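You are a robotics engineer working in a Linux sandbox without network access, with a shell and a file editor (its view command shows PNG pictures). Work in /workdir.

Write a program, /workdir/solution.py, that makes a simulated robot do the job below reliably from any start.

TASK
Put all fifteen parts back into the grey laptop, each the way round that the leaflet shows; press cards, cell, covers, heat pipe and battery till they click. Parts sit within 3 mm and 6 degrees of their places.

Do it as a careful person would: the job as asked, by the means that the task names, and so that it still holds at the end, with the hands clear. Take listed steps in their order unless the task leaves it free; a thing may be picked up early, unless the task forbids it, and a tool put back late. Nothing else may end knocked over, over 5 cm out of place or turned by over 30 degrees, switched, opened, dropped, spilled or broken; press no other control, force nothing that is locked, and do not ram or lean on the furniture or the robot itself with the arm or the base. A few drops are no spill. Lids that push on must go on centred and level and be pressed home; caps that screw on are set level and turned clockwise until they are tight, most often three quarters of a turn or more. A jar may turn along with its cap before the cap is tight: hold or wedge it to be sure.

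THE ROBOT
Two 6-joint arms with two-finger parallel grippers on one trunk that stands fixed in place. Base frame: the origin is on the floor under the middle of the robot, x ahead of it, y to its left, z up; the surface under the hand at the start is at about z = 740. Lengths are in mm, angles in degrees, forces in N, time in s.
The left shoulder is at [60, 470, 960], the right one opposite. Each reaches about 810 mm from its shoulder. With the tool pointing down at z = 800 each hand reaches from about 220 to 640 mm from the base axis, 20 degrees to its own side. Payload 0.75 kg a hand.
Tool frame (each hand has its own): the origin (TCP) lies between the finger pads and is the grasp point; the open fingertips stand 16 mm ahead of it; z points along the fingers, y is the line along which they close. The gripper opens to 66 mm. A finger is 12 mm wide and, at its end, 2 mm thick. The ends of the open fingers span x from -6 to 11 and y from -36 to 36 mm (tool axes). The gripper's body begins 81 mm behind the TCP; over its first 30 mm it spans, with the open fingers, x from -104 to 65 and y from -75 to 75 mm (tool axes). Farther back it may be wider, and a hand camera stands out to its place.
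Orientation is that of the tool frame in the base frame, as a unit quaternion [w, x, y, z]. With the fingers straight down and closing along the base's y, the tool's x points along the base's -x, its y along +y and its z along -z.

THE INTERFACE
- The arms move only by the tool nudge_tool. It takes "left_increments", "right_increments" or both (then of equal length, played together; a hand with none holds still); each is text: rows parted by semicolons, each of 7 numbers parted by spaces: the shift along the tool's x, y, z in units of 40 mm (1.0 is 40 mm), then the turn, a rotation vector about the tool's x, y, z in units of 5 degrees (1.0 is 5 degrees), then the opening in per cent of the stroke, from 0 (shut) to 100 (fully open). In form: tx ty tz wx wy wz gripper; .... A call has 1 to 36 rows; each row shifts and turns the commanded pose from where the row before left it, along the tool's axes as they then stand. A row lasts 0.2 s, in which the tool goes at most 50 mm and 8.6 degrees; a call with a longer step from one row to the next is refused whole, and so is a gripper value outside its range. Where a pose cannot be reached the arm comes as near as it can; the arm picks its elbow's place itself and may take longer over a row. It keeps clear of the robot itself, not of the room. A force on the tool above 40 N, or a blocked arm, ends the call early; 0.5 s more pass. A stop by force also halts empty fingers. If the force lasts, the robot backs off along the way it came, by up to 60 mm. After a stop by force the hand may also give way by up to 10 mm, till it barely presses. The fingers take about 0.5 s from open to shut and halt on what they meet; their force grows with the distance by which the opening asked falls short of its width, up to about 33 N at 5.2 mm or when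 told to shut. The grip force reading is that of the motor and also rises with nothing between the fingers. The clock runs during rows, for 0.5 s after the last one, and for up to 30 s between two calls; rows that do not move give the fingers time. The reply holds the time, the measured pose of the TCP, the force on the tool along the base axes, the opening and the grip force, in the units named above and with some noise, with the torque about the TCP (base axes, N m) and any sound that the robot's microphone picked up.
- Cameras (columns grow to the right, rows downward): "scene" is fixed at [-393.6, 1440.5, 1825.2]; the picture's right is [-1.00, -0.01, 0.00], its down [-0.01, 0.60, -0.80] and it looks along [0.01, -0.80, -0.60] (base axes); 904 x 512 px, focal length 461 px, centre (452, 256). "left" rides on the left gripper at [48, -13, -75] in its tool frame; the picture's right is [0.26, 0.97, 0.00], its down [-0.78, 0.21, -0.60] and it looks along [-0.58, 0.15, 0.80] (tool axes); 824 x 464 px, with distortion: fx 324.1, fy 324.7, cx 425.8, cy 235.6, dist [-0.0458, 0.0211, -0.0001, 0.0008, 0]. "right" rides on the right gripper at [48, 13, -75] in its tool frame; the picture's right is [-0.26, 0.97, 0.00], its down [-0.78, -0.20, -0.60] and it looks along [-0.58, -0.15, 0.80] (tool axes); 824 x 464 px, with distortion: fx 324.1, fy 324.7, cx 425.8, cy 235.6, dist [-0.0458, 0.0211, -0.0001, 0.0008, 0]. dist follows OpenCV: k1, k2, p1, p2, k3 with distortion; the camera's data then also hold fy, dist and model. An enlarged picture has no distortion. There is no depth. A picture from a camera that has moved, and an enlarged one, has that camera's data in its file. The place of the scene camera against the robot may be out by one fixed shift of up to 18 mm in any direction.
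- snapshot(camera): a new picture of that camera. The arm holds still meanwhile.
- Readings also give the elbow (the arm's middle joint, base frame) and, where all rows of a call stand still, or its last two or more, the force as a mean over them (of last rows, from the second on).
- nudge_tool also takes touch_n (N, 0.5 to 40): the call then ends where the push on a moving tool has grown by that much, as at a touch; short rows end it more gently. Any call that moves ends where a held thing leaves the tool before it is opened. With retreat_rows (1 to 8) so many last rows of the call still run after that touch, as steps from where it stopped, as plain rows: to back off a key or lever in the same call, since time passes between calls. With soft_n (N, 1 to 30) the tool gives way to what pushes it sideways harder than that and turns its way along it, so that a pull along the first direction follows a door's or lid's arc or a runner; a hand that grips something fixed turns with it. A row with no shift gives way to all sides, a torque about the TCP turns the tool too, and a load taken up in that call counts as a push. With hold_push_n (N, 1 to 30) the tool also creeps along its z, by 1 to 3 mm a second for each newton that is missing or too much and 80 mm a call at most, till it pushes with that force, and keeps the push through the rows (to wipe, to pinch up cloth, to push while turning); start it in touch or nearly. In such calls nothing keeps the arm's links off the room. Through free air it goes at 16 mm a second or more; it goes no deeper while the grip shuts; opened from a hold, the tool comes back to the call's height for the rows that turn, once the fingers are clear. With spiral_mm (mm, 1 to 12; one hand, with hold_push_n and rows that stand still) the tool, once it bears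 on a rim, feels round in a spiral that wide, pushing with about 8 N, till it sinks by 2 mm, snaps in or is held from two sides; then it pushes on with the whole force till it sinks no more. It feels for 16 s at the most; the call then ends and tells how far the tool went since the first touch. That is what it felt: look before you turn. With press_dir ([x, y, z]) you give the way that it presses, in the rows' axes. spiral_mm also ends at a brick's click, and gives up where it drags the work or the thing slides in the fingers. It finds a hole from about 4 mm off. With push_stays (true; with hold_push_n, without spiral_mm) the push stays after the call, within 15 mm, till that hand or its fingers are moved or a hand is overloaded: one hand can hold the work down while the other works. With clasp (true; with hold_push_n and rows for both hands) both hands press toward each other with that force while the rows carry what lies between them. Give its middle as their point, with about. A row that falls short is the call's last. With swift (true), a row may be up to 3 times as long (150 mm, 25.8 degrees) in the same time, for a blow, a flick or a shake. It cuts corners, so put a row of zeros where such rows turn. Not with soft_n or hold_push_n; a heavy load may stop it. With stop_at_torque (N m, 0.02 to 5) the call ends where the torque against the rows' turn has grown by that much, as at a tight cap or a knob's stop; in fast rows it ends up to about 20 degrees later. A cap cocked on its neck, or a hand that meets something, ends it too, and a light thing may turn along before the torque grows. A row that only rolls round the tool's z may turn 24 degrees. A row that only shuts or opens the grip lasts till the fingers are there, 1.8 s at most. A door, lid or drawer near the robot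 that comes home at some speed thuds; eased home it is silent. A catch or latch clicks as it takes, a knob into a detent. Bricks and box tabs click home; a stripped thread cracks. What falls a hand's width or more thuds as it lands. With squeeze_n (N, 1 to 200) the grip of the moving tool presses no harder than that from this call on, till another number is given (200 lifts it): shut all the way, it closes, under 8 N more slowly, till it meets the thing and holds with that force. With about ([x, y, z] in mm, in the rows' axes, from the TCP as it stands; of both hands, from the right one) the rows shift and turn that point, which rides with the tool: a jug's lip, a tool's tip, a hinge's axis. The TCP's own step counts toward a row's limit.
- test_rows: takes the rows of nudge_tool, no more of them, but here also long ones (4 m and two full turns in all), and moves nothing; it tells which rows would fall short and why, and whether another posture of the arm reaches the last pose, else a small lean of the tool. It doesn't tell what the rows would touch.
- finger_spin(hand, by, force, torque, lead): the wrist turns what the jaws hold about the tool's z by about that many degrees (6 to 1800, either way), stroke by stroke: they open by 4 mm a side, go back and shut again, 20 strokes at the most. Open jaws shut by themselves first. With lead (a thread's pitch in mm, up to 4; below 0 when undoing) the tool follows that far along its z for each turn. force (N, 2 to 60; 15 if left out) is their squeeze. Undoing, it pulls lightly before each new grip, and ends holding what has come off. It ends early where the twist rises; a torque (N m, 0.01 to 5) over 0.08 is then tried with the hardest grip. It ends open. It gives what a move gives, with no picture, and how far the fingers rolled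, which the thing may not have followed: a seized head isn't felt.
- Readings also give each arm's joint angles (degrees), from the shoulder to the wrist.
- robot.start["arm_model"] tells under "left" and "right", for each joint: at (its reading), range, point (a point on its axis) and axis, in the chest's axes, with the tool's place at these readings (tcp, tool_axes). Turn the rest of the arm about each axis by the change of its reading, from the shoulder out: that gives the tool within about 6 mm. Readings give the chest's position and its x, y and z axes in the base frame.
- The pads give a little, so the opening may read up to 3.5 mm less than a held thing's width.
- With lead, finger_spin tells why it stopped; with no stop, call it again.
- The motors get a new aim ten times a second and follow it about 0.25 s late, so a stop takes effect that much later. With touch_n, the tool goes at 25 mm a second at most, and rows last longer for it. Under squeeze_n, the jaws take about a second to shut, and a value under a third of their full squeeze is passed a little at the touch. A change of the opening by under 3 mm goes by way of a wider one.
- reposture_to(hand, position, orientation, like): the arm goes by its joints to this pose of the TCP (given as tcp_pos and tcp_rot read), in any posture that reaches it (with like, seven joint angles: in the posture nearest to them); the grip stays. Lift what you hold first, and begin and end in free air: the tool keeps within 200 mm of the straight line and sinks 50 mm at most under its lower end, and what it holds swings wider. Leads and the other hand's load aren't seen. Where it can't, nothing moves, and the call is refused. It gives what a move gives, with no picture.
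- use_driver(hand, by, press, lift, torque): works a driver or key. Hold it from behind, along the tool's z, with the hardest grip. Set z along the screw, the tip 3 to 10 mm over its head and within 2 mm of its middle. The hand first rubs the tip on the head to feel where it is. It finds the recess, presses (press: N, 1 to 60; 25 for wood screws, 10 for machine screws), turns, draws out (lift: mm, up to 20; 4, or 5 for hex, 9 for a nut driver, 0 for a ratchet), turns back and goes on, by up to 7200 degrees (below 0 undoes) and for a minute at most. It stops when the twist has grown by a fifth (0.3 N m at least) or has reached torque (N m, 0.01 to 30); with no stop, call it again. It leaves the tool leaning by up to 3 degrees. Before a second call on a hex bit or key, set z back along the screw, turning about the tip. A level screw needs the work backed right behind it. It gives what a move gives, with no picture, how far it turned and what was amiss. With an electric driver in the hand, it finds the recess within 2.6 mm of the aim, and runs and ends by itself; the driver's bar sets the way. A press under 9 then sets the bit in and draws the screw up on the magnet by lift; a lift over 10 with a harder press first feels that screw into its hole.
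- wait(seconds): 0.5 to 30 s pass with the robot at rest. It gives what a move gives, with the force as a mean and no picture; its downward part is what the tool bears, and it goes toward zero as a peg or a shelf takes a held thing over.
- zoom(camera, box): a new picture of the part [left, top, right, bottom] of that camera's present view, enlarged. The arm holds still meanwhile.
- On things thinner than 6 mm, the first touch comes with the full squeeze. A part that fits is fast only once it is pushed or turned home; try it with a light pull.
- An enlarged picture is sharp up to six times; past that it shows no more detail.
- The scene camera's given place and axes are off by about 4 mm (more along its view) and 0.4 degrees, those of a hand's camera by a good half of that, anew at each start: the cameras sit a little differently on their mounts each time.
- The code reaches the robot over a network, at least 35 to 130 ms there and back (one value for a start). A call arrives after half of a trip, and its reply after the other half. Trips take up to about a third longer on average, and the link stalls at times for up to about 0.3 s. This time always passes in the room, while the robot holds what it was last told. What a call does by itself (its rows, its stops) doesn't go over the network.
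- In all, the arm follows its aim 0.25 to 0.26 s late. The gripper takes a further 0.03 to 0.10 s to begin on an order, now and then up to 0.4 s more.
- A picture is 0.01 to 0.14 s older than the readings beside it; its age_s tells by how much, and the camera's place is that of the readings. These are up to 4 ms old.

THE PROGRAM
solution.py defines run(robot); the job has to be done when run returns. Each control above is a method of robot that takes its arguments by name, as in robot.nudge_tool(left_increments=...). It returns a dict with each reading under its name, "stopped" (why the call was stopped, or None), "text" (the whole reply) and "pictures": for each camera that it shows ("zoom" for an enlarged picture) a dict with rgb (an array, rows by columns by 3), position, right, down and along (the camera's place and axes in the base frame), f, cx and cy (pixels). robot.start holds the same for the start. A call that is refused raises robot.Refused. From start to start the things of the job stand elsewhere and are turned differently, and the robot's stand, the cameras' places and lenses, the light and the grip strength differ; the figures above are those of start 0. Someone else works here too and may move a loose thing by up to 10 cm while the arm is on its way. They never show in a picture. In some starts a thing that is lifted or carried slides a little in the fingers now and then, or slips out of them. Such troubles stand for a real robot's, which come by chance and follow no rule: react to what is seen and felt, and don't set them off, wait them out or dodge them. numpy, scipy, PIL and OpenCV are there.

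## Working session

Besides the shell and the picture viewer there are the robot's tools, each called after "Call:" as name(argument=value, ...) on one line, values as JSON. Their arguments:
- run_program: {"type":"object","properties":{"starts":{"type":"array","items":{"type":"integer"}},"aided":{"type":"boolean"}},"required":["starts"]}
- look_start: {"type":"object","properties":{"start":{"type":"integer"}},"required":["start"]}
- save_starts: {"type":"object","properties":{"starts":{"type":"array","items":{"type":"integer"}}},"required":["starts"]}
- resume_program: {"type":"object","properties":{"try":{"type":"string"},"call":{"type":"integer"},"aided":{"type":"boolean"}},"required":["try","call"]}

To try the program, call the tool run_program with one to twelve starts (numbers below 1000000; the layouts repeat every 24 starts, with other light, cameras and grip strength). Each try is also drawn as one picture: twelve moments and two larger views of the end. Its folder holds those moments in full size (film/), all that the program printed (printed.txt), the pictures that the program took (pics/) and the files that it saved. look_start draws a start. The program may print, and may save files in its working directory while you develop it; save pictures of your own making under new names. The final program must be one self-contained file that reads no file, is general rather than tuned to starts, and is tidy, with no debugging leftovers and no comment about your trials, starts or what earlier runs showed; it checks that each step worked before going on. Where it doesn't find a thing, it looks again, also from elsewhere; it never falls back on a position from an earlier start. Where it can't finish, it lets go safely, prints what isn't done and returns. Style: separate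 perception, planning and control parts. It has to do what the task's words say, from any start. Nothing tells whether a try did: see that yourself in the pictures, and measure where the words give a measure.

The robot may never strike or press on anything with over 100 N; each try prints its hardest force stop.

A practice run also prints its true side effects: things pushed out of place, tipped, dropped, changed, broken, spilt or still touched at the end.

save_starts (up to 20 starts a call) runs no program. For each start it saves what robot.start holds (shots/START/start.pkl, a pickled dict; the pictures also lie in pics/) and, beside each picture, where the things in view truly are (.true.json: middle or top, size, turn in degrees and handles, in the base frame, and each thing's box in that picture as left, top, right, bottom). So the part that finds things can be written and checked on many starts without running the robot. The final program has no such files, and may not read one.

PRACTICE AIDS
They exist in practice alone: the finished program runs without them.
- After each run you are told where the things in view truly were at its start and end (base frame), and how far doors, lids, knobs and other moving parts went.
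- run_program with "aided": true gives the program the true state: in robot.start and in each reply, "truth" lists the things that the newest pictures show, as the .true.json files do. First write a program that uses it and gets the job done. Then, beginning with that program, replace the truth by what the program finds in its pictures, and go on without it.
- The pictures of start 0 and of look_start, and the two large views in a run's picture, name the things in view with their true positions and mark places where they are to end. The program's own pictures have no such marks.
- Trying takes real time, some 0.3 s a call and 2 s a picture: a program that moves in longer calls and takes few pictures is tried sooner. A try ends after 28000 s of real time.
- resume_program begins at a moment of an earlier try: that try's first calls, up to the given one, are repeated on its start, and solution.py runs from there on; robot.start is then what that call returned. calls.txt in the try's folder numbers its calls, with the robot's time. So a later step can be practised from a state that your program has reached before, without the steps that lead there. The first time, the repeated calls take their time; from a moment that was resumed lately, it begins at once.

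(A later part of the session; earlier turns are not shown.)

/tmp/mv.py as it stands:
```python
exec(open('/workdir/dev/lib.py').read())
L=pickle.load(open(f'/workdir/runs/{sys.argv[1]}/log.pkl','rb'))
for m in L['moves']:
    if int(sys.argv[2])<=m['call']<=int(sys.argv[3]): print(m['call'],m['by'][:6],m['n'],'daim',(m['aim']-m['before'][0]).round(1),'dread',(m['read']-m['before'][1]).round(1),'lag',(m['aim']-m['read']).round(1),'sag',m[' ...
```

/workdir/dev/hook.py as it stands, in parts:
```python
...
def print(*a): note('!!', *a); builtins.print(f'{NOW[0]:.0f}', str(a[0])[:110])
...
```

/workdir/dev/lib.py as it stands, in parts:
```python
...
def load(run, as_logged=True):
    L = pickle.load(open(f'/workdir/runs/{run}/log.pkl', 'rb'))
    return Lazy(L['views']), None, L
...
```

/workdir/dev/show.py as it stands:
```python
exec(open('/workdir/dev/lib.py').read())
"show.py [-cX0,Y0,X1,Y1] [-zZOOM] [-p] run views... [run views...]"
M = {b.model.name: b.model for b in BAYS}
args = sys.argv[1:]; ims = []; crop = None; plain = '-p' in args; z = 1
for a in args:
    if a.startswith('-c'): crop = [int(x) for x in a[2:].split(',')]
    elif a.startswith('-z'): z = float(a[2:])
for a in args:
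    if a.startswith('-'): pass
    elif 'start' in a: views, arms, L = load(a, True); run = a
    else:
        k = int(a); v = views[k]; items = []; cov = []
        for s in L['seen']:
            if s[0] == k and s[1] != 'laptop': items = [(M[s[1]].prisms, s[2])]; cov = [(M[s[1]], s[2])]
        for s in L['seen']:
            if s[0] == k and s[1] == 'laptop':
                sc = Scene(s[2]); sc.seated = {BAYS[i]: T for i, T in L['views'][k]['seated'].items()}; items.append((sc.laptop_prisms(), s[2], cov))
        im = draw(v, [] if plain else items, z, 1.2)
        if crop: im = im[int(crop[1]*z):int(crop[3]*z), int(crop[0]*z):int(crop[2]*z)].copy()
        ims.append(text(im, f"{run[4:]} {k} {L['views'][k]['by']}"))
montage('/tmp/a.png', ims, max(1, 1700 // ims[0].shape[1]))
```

View /tmp/a.png

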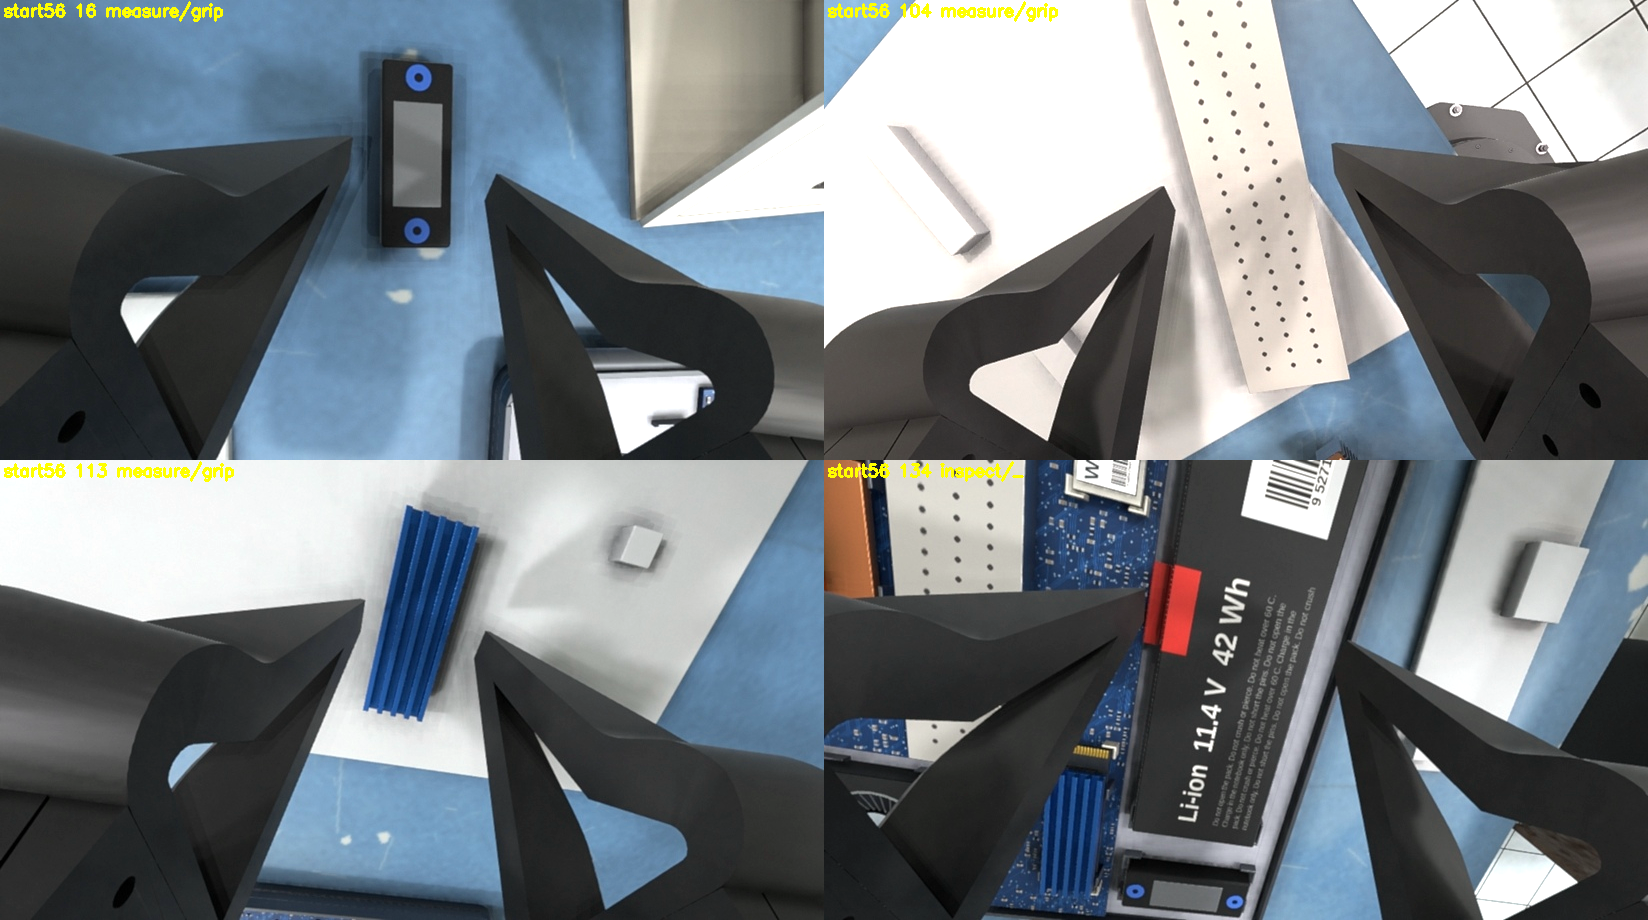

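```bash
cd /workdir && f=runs/018_start61/notes.txt; awk '$1>80 && $1<135' $f | cut -c1-200 | head -24; echo ...; awk '$1>455 && $1<505' $f | cut -c1-170; echo ...; awk '$1>645 && $1<700' $f | cut -c1-170
```

```text
  92.8 #34     laptop 15 0.85 301 [ 1.89 -1.03  1.25] [-0.67  0.    0.  ] z 752.0
  94.4 #36     laptop 16 0.84 215 [ 0.16 -0.09 -0.04] [-0.44 -0.02 -0.  ] z 752.0
  94.4 #36     creep 0 [ 1.3  0.3 -0.   0.   0.   0.5] -> [ 1.3  0.3 -0.   0.   0.   0.5] 1.3
  96.2 #37     creep 0 [ 0.1 -1.5 -1.1  0.  -0.2  0.1] -> [ 0.1 -1.5 -1.1  0.  -0.2  0.1] 1.9
  99.3 #39     heard None stopped stopped in row 5 (left hand): the held thing left the tool; the commanded pose is now the measured one nudge_tool
  99.3 #39   HAUL left 1 [-25.  28.   0.   0.   0.   0.] went [-6.08  8.42  6.02 -0.24 -0.85  0.43] gap 0.0
  99.3 #39 !! drawing the laptop nearer: stopped in row 5 (left hand): the held thing left the tool; the commanded pose is now the measured one
 111.8 #44   refound laptop True [-4.43  1.94 -2.12] 0.0
 120.2 #46     laptop 18 0.90 313 [ 2.82 -1.13  2.39] [-0.67 -0.09 -0.  ] z 752.2
 121.8 #48     laptop 19 0.86 203 [ 0.3   0.01 -0.18] [-0.44  0.02  0.  ] z 752.1
 126.1 #52     creep 4 [-0.  -1.5  4.7 -0.3 -0.6  0.3] -> [ 0.1 -0.3 -0.3 -0.2 -1.7  1. ] 0.8
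 127.7 #53     creep 0 [ 1.2  0.   0.2  0.1 -0.2  0.1] -> [ 1.2  0.   0.2  0.1 -0.2  0.1] 1.2
 132.4 #56   HAUL left 2 [-22.62  27.18   0.     0.     0.     0.  ] went [-21.06  25.11   0.44   0.02  -0.59  -0.82] gap 2.0
...
 455.7 #286     creep 3 [-1.   0.8 -0.1 -0.5 -0.1 -0. ] -> [-0.2  0.3 -0.2 -0.8 -0.6  0.2] 0.5
 456.9 #288     inhand 86 0.92 429 [-0.01  0.03 -0.16] [ 0.01 -0.76  0.04] at [451.6  76.  759.2] tilt 0.6
 456.9 #288     laptop 86 0.77 689 [0.08 0.29 0.18] [0.15 0.31 0.  ] z 753.2
 456.9 #288     off [ 0.   -0.33  4.19] [-0.36  0.24  0.05]
 456.9 #288   landed [ 0.   -0.33  4.19] [-0.36  0.24  0.05] 
 460.3 #291     sight 87 0.97 491 [-0.39 -0.38 -0.6 ] [ 0.2  -0.39  0.  ] at [451.6  75.6 754.4] tilt 0.4
 460.3 #291     laptop 87 0.81 1033 [ 0.   -0.24 -1.1 ] [0.2  0.08 0.  ] z 752.1
 460.3 #291   LIES memory module [ 0.17 -0.37  0.25] [ 0.15 -0.16  0.02] 
 460.3 #291 PICK memory module [452.  76. 754.] left cost 1.7 pitch 21 spin 0 width 30 at [-17.   0.   1.]
 470.2 #294     sight 88 0.98 451 [ 1.07  0.24 -0.48] [0.19 0.08 0.12] at [452.6  75.8 753.5] tilt 0.3
 470.2 #294     sight 88 0.49 396 [ -2.73 -11.09  -0.12] [-0.95  0.72  0.25] at [448.8  64.5 753.8] tilt 1.4
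 470.2 #294     laptop 88 0.72 1097 [ 1.05  0.72 -0.15] [ 0.41  0.23 -0.  ] z 751.9
 472.1 #296     sight 89 0.99 475 [-0.22 -0.1   0.12] [-0.2   0.13 -0.  ] at [452.4  75.7 753.6] tilt 0.2
 472.1 #296     creep 0 [-0.1  1.1 -0.2  0.1 -0.1  0.2] -> [-0.1  1.1 -0.2  0.1 -0.1  0.2] 1.1
 473.5 #298     sight 90 0.97 450 [-0.05  0.16  0.38] [ 0.01  0.04 -0.08] at [452.4  75.9 754. ] tilt 0.2
 474.7 #299     creep 1 [-0.6  1.3 -1.1  0.5  0.4  0.2] -> [-0.3 -0.1  0.6 -0.9  0.5 -0.4] 1.4
 476.4 #300 !! memory module: the fingers missed the memory module
 482.3 #304   discover [91] 1 [('memory module', 451, 76, -90)] missing []
 482.3 #304 PICK memory module [451.  76. 753.] left cost 4.2 pitch 21 spin 0 width 30 at [-17.   0.   1.]
 485.8 #306     sight 92 0.97 491 [ 1.   -0.44  0.57] [ 0.19  0.39 -0.05] at [452.2  75.8 753.7] tilt 0.7
 485.8 #306     sight 92 0.47 488 [-2.78 -0.56  0.47] [-0.39 -0.82 -0.02] at [448.4  75.7 753.6] tilt 0.8
 485.8 #306     laptop 92 0.69 1099 [-0.2  -0.27 -0.11] [-0.3  -0.32  0.  ] z 751.8
 485.8 #306 PICK memory module [452.  76. 752.] left cost 7.7 pitch 38 spin 0 width 30 at [-16.   0.   2.]
 488.4 #308     sight 93 0.98 488 [ 0.06 -0.25  1.93] [-0.59  0.03 -0.14] at [452.2  75.6 754.3] tilt 0.4
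 488.4 #308     sight 93 0.45 489 [-3.84 -0.34  1.54] [-0.31  0.18 -0.06] at [448.3  75.5 753.9] tilt 1.3
 488.4 #308     laptop 93 0.73 1488 [ 0.21 -0.32  0.74] [ 0.15  0.16 -0.  ] z 752.6
 490.3 #310     sight 94 0.97 492 [ 0.15  0.02 -0.34] [-0.34  0.03  0.21] at [452.4  75.6 753.9] tilt 0.0
 490.3 #310     creep 0 [ 0.7  1.  -0.1  0.1  0.1  0. ] -> [ 0.7  1.  -0.1  0.1  0.1  0. ] 1.2
 491.7 #312     sight 95 0.96 488 [0.06 0.11 0.32] [-0.23  0.06 -0.14] at [452.4  75.7 754.3] tilt 0.2
 491.7 #312     creep 0 [ 1.  -1.3  0.5  0.  -0.1 -0.1] -> [ 1.  -1.3  0.5  0.  -0.1 -0.1] 1.9
 494.9 #315     inhand 96 0.90 438 [ 0.12 -0.28  0.15] [-0.34  0.28  0.78] at [454.2  75.3 779.3] tilt 0.4
 494.9 #315   held gap 29.0 tip in part [[-21.5, 0.2, -1.7], [-13.6, 0.0, 4.4]] turn [ 0.2 -0.3 -0.8]
 497.2 #317     inhand 97 0.94 435 [-0.02 -0.1  -0.08] [-0.03 -0.24  0.  ] at [551.1 118.6 776.5] tilt 0.6
 497.2 #317     laptop 97 0.77 1217 [-0.82  0.17 -0.15] [-0.35 -0.02 -0.  ] z 752.4
 497.2 #317   land at [39.3  28.7   1.95] 0 standoff 1.7
 498.8 #319     inhand 98 0.94 435 [0.03 0.1  0.25] [ 0.23  0.23 -0.  ] at [551.9 116.1 760.8] tilt 0.2
 498.8 #319     laptop 98 0.73 1068 [ 0.05 -0.13  0.46] [-0.52  0.2   0.  ] z 752.9
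 498.8 #319     off [0.1  0.94 6.38] [ 0.66 -0.08 -0.55]
 502.2 #322     creep 3 [ 0.4 -0.5  0.2 -0.1  0.3  0.6] -> [ 0.8  0.1  1.8  0.4  0.1 -0.3] 0.6
 503.4 #324     inhand 99 0.95 435 [-0.01  0.02  0.03] [ 0.05  0.03 -0.03] at [551.4 116.  755.8] tilt 0.2
 503.4 #324     laptop 99 0.73 1037 [-0.01  0.1  -0.23] [-0.07  0.25  0.  ] z 752.7
 503.4 #324     off [0.39 0.51 1.4 ] [-0.03 -0.39  0.47]
 503.4 #324   landed [0.39 0.51 1.4 ] [-0.03 -0.39  0.47] 
...
 645.9 #439     heard snap stopped None nudge_tool
 646.9 #440     lean 0 [-102.35  -14.99    8.34] [-13.8, 4.5, 5.6]
 650.1 #443     sight 133 0.81 371 [ 0.53  0.08 -1.24] [ 0.07 -0.19 -0.04] at [508.6 259.6 754.7] tilt 0.9
 650.1 #443     laptop 133 0.72 1150 [0.73 0.04 1.78] [-0.   -0.51  0.  ] z 753.6
 650.1 #443   LIES drive card [-0.05 -0.01 -1.98] [ 0.55  0.45 -0.18] latched
 650.1 #443 == done 10
 650.1 #443 == bay 11 shield state 12
 650.1 #443 PICK shield [ 439. -155.  748.] left cost 3.6 pitch 35 spin 0 width 40 at [-46.   0.   6.]
 655.0 #445     sight 134 0.99 542 [-0.92  2.7  -3.81] [0.28 0.21 0.13] at [ 437.8 -152.1  744.2] tilt 0.3
 656.8 #447     sight 135 0.98 466 [ 0.44 -0.24 -0.09] [ 0.18 -0.07  0.03] at [ 438.3 -152.3  744.1] tilt 0.5
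 659.3 #449     creep 2 [-2.4 -1.  -0.9  0.   0.2  0.1] -> [-0.2  1.  -0.4  0.9 -0.4  0.2] 1.1
 660.6 #451     sight 136 1.00 453 [ 0.11 -0.08  0.22] [ 0.11 -0.08  0.07] at [ 438.4 -152.4  744.3] tilt 0.6
 664.1 #454     creep 3 [-4.2 -0.3 -4.6  0.4  0.4 -0.5] -> [-0.9  2.5 -5.1 -1.2  1.  -1.8] 10.5
 665.7 #455 !! shield: the fingers missed the shield
 678.5 #460   discover [137] 1 [('shield', 449, -152, -86)] missing []
 678.5 #460 PICK shield [ 449. -152.  748.] left cost 9.6 pitch 35 spin 12 width 40 at [-46.   0.   6.]
 690.3 #463     sight 138 1.00 523 [ 0.03  1.25 -3.96] [0.12 0.21 0.06] at [ 448.6 -150.4  744.2] tilt 0.2
 692.0 #465     sight 139 0.99 508 [-0.09 -0.13 -0.07] [ 0.21 -0.12 -0.12] at [ 448.5 -150.5  744.2] tilt 0.3
 694.5 #467     creep 2 [-1.4  3.2 -0.2 -0.2 -0.4  0. ] -> [-0.8  0.4  1.4 -1.1 -0.7  0.1] 1.1
 695.7 #469     sight 140 0.97 468 [ 0.25 -0.06  0.04] [0.07 0.12 0.16] at [ 448.8 -150.6  744.2] tilt 0.5
 699.3 #472     creep 3 [-0.   1.4 -2.2  0.3 -0.1  0.4] -> [ 0.1  0.3 -0.5  1.5 -0.5  1.3] 1.2
```

```bash
cd /workdir && for s in 48 49 50 51 52 53 54 55 56 61 62 71; do f=runs/018_start$s/notes.txt; echo "$s picks $(grep -c PICK $f) landings $(grep -c ' off ' $f) lean $(grep -c ' lean [1-9]' $f) stroke $(grep -c STROKE $f) haul $(grep -c HAUL $f) $(tail -1 $f)"; done; grep -E "PICK|LIES|==|STROKE|HAUL" runs/018_start52/notes.txt | grep -v "== done" | cut -c1-150
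```

```text
48 picks 15 landings 29 lean 5 stroke 0 haul 0  638.9 #469 cpu 115 views 142
49 picks 15 landings 31 lean 5 stroke 0 haul 0  756.9 #520 cpu 123 views 145
50 picks 16 landings 32 lean 7 stroke 0 haul 1  769.3 #521 cpu 125 views 154
51 picks 15 landings 30 lean 4 stroke 0 haul 0  672.3 #485 cpu 122 views 142
52 picks 18 landings 40 lean 6 stroke 0 haul 1  940.6 #657 cpu 139 views 174
53 picks 16 landings 32 lean 6 stroke 0 haul 1  780.5 #527 cpu 122 views 153
54 picks 16 landings 32 lean 3 stroke 0 haul 0  732.1 #536 cpu 118 views 152
55 picks 17 landings 30 lean 4 stroke 0 haul 0  709.6 #500 cpu 122 views 151
56 picks 15 landings 25 lean 2 stroke 0 haul 0  643.6 #456 cpu 118 views 135
61 picks 21 landings 31 lean 5 stroke 1 haul 2  857.0 #596 cpu 137 views 172
62 picks 16 landings 33 lean 3 stroke 0 haul 1  731.8 #498 cpu 124 views 156
71 picks 16 landings 31 lean 5 stroke 2 haul 1  772.8 #523 cpu 133 views 158
  59.8 #32 == haul state 0
 103.0 #41   HAUL left 3 [-25.  28.   0.   0.   0.   0.] went [-26.23  29.53   0.34   0.47  -0.34  -0.18] gap 1.9
 113.8 #45 == bay 0 speaker state 1
 113.8 #45 PICK speaker [744. 455. 740.] left cost 7.0 pitch 35 spin -24 width 24 at [-0.  2.  7.]
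 137.8 #65   LIES speaker [ 0.17 -0.17 -0.25] [ 0.36 -0.45  0.35] 
 137.8 #65 == bay 1 speaker state 2
 137.8 #65 PICK speaker [ 657. -425.  745.] right cost 0.0 pitch 14 spin 0 width 24 at [0. 2. 5.]
 187.0 #98   LIES speaker [0.23 0.28 0.29] [ 0.4  -0.13 -0.31] 
 187.0 #98 == bay 2 touchpad state 3
 187.0 #98 PICK touchpad [491. 440. 749.] left cost 3.3 pitch 14 spin 0 width 54 at [-26.   0.   0.]
 221.3 #121   LIES touchpad [0.41 0.03 0.22] [0.74 0.5  0.11] 
 221.3 #121 == bay 3 fan state 4
 221.3 #121 PICK fan [509. 291. 745.] left cost 0.5 pitch 27 spin 0 width 54 at [0. 3. 6.]
 248.0 #140   LIES fan [-0.43 -0.24  0.64] [-0.09 -0.37 -0.1 ] 
 248.0 #140 == bay 4 fan state 5
 248.0 #140 PICK fan [ 642. -321.  745.] right cost 14.4 pitch 27 spin 0 width 54 at [-3.  0.  6.]
 303.0 #171   LIES fan [0.1  0.07 0.85] [ 0.13 -0.07 -0.28] 
 303.0 #171 == bay 5 memory module state 6
 303.0 #171 PICK memory module [ 581. -275.  752.] right cost 14.4 pitch 27 spin 0 width 30 at [-23.   0.   1.]
 343.7 #209   LIES memory module [-1.23 -0.84  0.48] [-0.33 -0.07 -0.03] 
 343.7 #209 PICK memory module [498. -17. 754.] left cost 5.8 pitch 27 spin 0 width 30 at [-17.   0.   1.]
 390.1 #247   LIES memory module [-0.1  -0.08  1.49] [-0.35  0.28  0.41] 
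 402.9 #257   LIES memory module [ 0.06 -0.01 -1.  ] [-0.47 -0.36  0.06] latched
 402.9 #257 == bay 6 memory module state 7
 402.9 #257 PICK memory module [ 590. -380.  752.] right cost 18.6 pitch 35 spin 0 width 30 at [16.  0.  2.]
 439.5 #286   LIES memory module [0.15 0.04 1.  ] [0.57 0.02 0.91] 
 463.5 #296   LIES memory module [-0.14 -0.29 -0.62] [ 0.    0.24 -0.29] latched
 463.5 #296 == bay 7 port board state 8
 463.5 #296 PICK port board [ 745. -313.  752.] right cost 12.2 pitch 38 spin 0 width 44 at [0. 4. 2.]
 509.1 #323   LIES port board [-1.2   1.37  1.  ] [ 0.03 -0.48  0.21] 
 509.1 #323 PICK port board [499. -16. 755.] right cost 2.2 pitch 27 spin 0 width 30 at [-3.  0.  1.]
 539.8 #346   LIES port board [0.1  0.15 1.17] [-0.24 -0.23 -0.23] latched
 539.8 #346 == bay 8 wireless card state 9
 539.8 #346 PICK wireless card [644. 311. 752.] left cost 4.9 pitch 35 spin 0 width 30 at [0. 4. 2.]
 586.5 #380   LIES wireless card [-0.05 -0.4   1.35] [ 0.08  0.04 -0.3 ] 
 597.0 #388   LIES wireless card [ 0.18  0.53 -0.22] [ 0.04 -0.33 -0.14] latched
 597.0 #388 == bay 9 clock cell state 10
 597.0 #388 PICK clock cell [643. 376. 752.] left cost 0.8 pitch 27 spin 210 width 20 at [3. 0. 1.]
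 642.0 #414   LIES clock cell [ 0.24 -0.01  3.52] [-0.06  0.4  -0.12] 
 652.1 #422   LIES clock cell [-0.2  -0.03 -0.41] [-0.05 -0.29  0.2 ] latched
 652.1 #422 == bay 10 drive card state 11
 652.1 #422 PICK drive card [572. 447. 752.] left cost 0.0 pitch 14 spin 0 width 22 at [-2.  0.  0.]
 690.6 #452   LIES drive card [-0.21  0.03  1.65] [ 0.04  0.22 -0.1 ] 
 701.8 #461   LIES drive card [ 0.1   0.06 -1.14] [ 0.51 -0.25  0.02] latched
 701.8 #461 == bay 11 shield state 12
 701.8 #461 PICK shield [ 474. -408.  748.] right cost 14.1 pitch 27 spin 0 width 40 at [-47.   0.   5.]
 740.3 #490   LIES shield [-0.99  0.49  1.37] [0.34 0.24 0.2 ] 
 740.3 #490 PICK shield [498.  62. 755.] left cost 5.3 pitch 27 spin 0 width 40 at [47.  0.  5.]
 778.3 #519   LIES shield [0.32 0.01 1.76] [-0.15 -0.17  0.37] 
 789.3 #527   LIES shield [-0.32 -0.07 -0.78] [ 0.21  0.13 -0.03] latched
 789.3 #527 == bay 12 heat spreader state 13
 789.3 #527 PICK heat spreader [577. 334. 751.] left cost 0.0 pitch 14 spin 0 width 22 at [2. 0. 1.]
 815.1 #549   LIES heat spreader [-0.05  0.03  0.03] [ 0.06 -0.01 -0.03] latched
 815.1 #549 == bay 13 heat pipe state 14
 815.1 #549 PICK heat pipe [399.  36. 752.] left cost 14.9 pitch 21 spin 0 width 10 at [-23.   0.   6.]
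 882.5 #612   LIES heat pipe [0.4  0.16 0.17] [ 0.46 -0.37  0.63] 
 893.5 #620   LIES heat pipe [-0.41 -0.13 -0.41] [-0.92  0.45 -0.13] latched
 893.5 #620 == bay 14 battery state 15
 893.5 #620 PICK battery [408. 381. 743.] left cost 0.1 pitch 21 spin 0 width 56 at [3. 0. 5.]
 925.0 #648   LIES battery [-0.03 -0.13  1.06] [-0.19  0.29 -0.09] 
 935.5 #656   LIES battery [-0.04  0.01 -1.54] [0.24 0.04 0.02] latched
```

```bash
cd /workdir && export OMP_NUM_THREADS=1; python /tmp/mv.py 018_start61 299 301 | cut -c1-260; python /tmp/mv.py 018_start61 450 456 | cut -c1-260; grep -E "^ *(300|455) " runs/018_start61/calls.txt | cut -c1-300; python - <<'E'
import pickle
L=pickle.load(open('/workdir/runs/018_start61/log.pkl','rb'))
for m in L['moves']:
    if m['call'] in (300,455,313): print(m['call'],m['gap'])
E
python dev/show.py -p 018_start61 90 95 136 137
```

```text
299 follow 1 daim [ 0.4 -1.4 -0.3 -1.7  0.2  1.8] dread [ 0.4  0.1 -0.2 -2.3  0.2  2.7] lag [ 0.1 -1.5 -0.4  0.3 -0.1 -0.4] sag [ 0.1 -1.4 -0.7 -0.5  0.1  0.7] q [ 38.  44.  83.  23.  42. 112.] [-9.  6. -2.]
300 set_op 0 daim [0. 0. 0. 0. 0. 0.] dread [-0.  -0.   0.   0.1 -0.1 -0.2] lag [ 0.1 -1.5 -0.4  0.2  0.  -0.3] sag [-0.1 -1.4 -0.7  0.5  0.1 -0.7] q [ 38.  44.  83.  23.  42. 111.] [ 7. -3. -1.]
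301 set_op 0 daim [0. 0. 0. 0. 0. 0.] dread [-0. -0.  0.  0. -0. -0.] lag [ 0.1 -1.5 -0.5  0.2  0.  -0.3] sag [-0.1 -1.4 -0.7  0.5  0.1 -0.7] q [ 38.  44.  83.  23.  42. 111.] [-0.  0.  0.]
450 follow 2 daim [ 0.4  2.4 -1.  -1.8 -0.4  1.1] dread [ 0.   0.6 -0.3 -1.5 -0.9  1.1] lag [ 0.2  0.3 -1.9 -0.6  0.4  0.6] sag [-0.1 -1.4 -1.4 -0.5  0.1  0.4] q [ 52.  64.  48.  26.  39. 133.] [-7. 11.  6.]
452 follow 1 daim [ 1.1 -1.4  0.3 -4.5  0.2  4.1] dread [ 1.1  0.  -0.6 -4.7  0.3  4.4] lag [ 0.3 -1.1 -1.  -0.4  0.3  0.3] sag [ 0.1 -1.  -1.6 -0.4  0.7  0.3] q [ 53.  64.  48.  21.  39. 138.] [-8. 11.  0.]
453 follow 1 daim [ 0.8  0.  -0.3 -4.   0.2  4.2] dread [ 0.9  0.1 -0.7 -4.3  0.7  4.5] lag [ 0.2 -1.1 -0.5 -0.1 -0.1  0. ] sag [ 0.1 -1.  -1.2 -0.1  0.6 -0. ] q [ 54.  64.  47.  17.  40. 142.] [-6.  9.  2.]
454 follow 1 daim [-1.2  0.1  1.1  5.  -1.  -4.1] dread [-0.8 -0.1  0.4  4.6 -0.6 -3.7] lag [-0.1 -0.9  0.1  0.4 -0.6 -0.4] sag [ 0.1 -1.  -0.8  0.1  0.1 -0.3] q [ 53.  64.  48.  22.  40. 138.] [  7. -10.   1.]
455 set_op 0 daim [0. 0. 0. 0. 0. 0.] dread [-0.1  0.   0.   0.8 -0.  -0.5] lag [-0.1 -1.   0.1 -0.4 -0.5  0.1] sag [ 0.  -1.  -0.1  0.2 -0.3 -0.1] q [ 53.  64.  48.  22.  39. 138.] [-2.  1.  3.]
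456 set_op 0 daim [0. 0. 0. 0. 0. 0.] dread [ 0.  -0.1  0.  -0.2 -0.1  0. ] lag [-0.1 -0.9  0.1 -0.2 -0.4  0.1] sag [ 0.  -1.  -0.1  0.2 -0.3 -0.1] q [ 53.  64.  48.  22.  39. 138.] [-2.  4.  0.]
300 476.4 s nudge_tool
455 665.7 s nudge_tool
300 43.4
313 29.0
455 0.0
```

View /tmp/a.png

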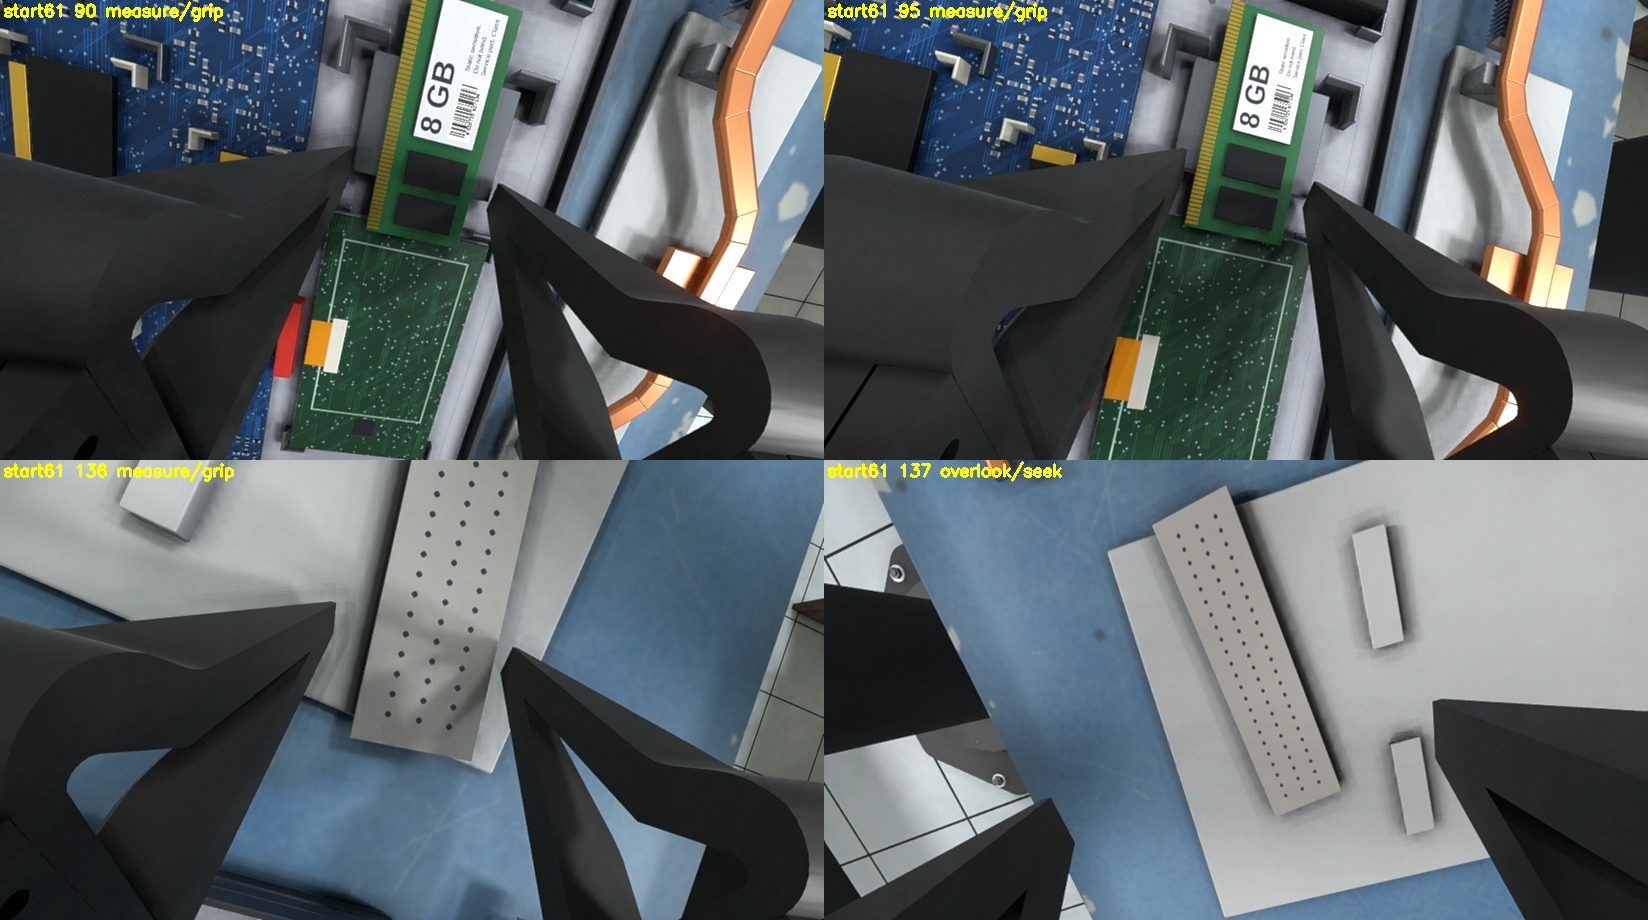

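```bash
cd /workdir && grep -h calibrated runs/018_*/notes.txt | sed 's/array//g' | cut -c1-220; python - <<'E'
import pickle,glob,numpy as np
np.set_printoptions(suppress=True,precision=1)
for f in sorted(glob.glob('/workdir/runs/018_*/log.pkl')):
    L=pickle.load(open(f,'rb'))
    A=np.array([m['aim'] for m in L['moves']]);R=np.array([m['read'] for m in L['moves']])
    print(f[18:26],'aim max',A.max(0),'min',A.min(0),'read max',R.max(0)[1])
E
python - <<'E'
import pickle
s=pickle.load(open('/workdir/shots/0/start.pkl','rb'))
for j in s['arm_model']['left']['joints'] if 'joints' in s['arm_model']['left'] else []: print(j['range'])
E
```

```text
  57.2 #32 calibrated [442.1   32.69 750.93] [1.07 1.15 0.96 0.89 0.79 1.08 0.65 0.84 0.52] [([-0.21, -0.15, -0.43,  0.89,  1.5 ,  2.4 ]), ([ 0.48,  0.15, -0.41, -2.62,  2.01, -4.29])]
  59.8 #32 calibrated [499.46 -19.33 750.28] [1.11 0.61 0.93 1.08 0.87 0.92 1.15 1.06 0.68] [([-0.64, -0.11, -0.21,  1.64, -0.26,  2.59]), ([-1.43, -0.42,  0.63,  3.15, -0.75, -1.55])]
  56.3 #32 calibrated [547.23 -74.54 750.38] [0.77 0.8  0.9  1.17 1.03 0.86 0.67 0.77 0.6 ] [([-1.02,  0.13, -0.33,  0.97,  1.57,  1.81]), ([-0.68, -0.12,  0.07,  2.8 , -1.28, -0.1 ])]
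  57.0 #32 calibrated [499.03 -19.55 750.94] [0.57 0.5  0.58 0.61 0.56 1.36 0.6  0.83 0.65] [([ 0.46,  0.  , -0.07, -1.22, -1.18, -2.26]), ([-1.25, -0.25,  0.07,  2.58, -0.28,  0.05])]
  59.8 #32 calibrated [596.66  34.27 750.61] [1.39 0.91 1.03 0.63 0.53 1.26 1.06 0.73 0.71] [([ 0.39, -0.22,  0.3 ,  0.26, -1.59, -1.14]), ([-1.11, -0.27,  0.51,  1.38, -0.23,  0.01])]
  56.7 #32 calibrated [545.06 -17.05 749.33] [0.79 0.51 0.94 1.04 0.67 0.71 0.51 0.83 0.51] [([ 1.02,  0.45, -0.19, -2.29, -0.88, -0.35]), ([-0.76,  0.23,  0.05,  0.54,  1.5 , -3.14])]
  59.7 #32 calibrated [447.75  77.38 747.81] [1.39 1.21 0.99 1.7  1.22 1.02 0.9  0.93 1.21] [([ 0.32,  0.85,  0.12, -3.  ,  0.08, -4.38]), ([ 1.55,  0.86, -0.65, -3.75, -1.53,  1.57])]
  57.5 #32 calibrated [442.05 130.91 750.72] [0.87 0.65 0.55 0.59 0.26 1.02 0.64 0.33 0.65] [([ 0.61,  0.49, -0.58, -1.83,  1.11, -0.92]), ([-1.75,  0.03, -0.15,  3.25,  2.01, -2.66])]
  56.3 #32 calibrated [498.61 -24.   749.68] [0.55 0.57 0.48 0.79 0.43 1.12 0.36 0.92 0.48] [([ 1.71,  0.48, -0.22, -5.72, -0.42,  0.1 ]), ([ 0.39,  0.15, -0.12, -0.23, -1.71, -2.19])]
  58.9 #32 calibrated [547.   132.24 750.76] [1.43 0.75 0.78 0.78 0.63 0.78 0.56 0.45 0.8 ] [([ 0.86,  0.2 , -0.06, -1.75, -1.59, -0.61]), ([-0.3 , -0.05, -0.12,  0.01,  0.02,  0.59])]
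  54.6 #32 calibrated [546.84 -10.84 747.8 ] [1.05 0.72 1.43 1.01 1.22 0.71 0.3  0.61 0.64] [([ 1.32,  0.27,  0.06, -1.23, -2.56,  3.05]), ([ 0.31,  0.84, -0.61, -3.93,  2.44,  0.5 ])]
  58.7 #32 calibrated [546.45  26.71 750.7 ] [0.76 0.97 0.7  0.76 1.46 0.63 0.66 0.95 0.75] [([ 1.44,  0.7 , -1.04, -4.56,  0.68,  1.23]), ([ 0.29,  0.24, -0.41, -0.22, -0.07, -1.47])]
start48/ aim max [ 64.   65.2 133.4  61.9 110.2 164.6] min [ -21.4   -1.6   39.1  -18.8   25.5 -131.8] read max 64.58558764487722
start49/ aim max [ 58.2  66.4 124.7  61.5 110.3 157.6] min [ -21.1   -1.5   34.4  -44.2   21.7 -144.4] read max 67.032752213609
start50/ aim max [ 56.8  66.1 117.6  67.5  93.5 155.6] min [ -21.2   -2.9   34.3  -52.2   18.2 -148.2] read max 66.19158847196292
start51/ aim max [ 59.8  67.6 141.2  83.6 103.5 176.8] min [ -21.9   -1.4   34.9  -36.5   18.  -141.2] read max 67.6824768862125
start52/ aim max [ 55.8  68.6 121.2  49.2 100.  160.5] min [ -21.5   -3.    33.3  -69.7   21.2 -168.3] read max 67.8865014219744
start53/ aim max [ 59.4  65.8 128.8  63.6 111.4 155.9] min [ -22.4   -2.3   32.9  -60.8   20.6 -147.7] read max 64.53066790708505
start54/ aim max [ 66.8  63.6 139.7  59.5 106.5 160.5] min [-22.7  -2.7  32.4 -24.6  26.1 -98.8] read max 63.93241359084763
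start55/ aim max [ 74.3  65.8 141.2  72.7 114.5 142.1] min [ -23.3   -6.2   35.2  -23.1   26.3 -165.5] read max 66.23110813079647
start56/ aim max [ 59.4  67.1 135.3  75.9 102.  159.1] min [ -23.2   -1.7   24.8  -57.6   28.6 -149.5] read max 65.58777543177274
start61/ aim max [ 60.9  65.8 128.6  57.6 110.7 163.3] min [ -23.3   -2.6   26.5  -24.1   25.8 -162.6] read max 65.80709964743592
start62/ aim max [ 55.5  65.  134.3  68.  105.8 154. ] min [ -22.7   -3.3   31.7  -32.3   25.1 -144.5] read max 65.51151815377564
start71/ aim max [ 57.6  66.9 143.7  55.4 112.9 169.2] min [ -22.4   -1.9   24.7  -52.1   17.4 -155. ] read max 66.22961540257916
```

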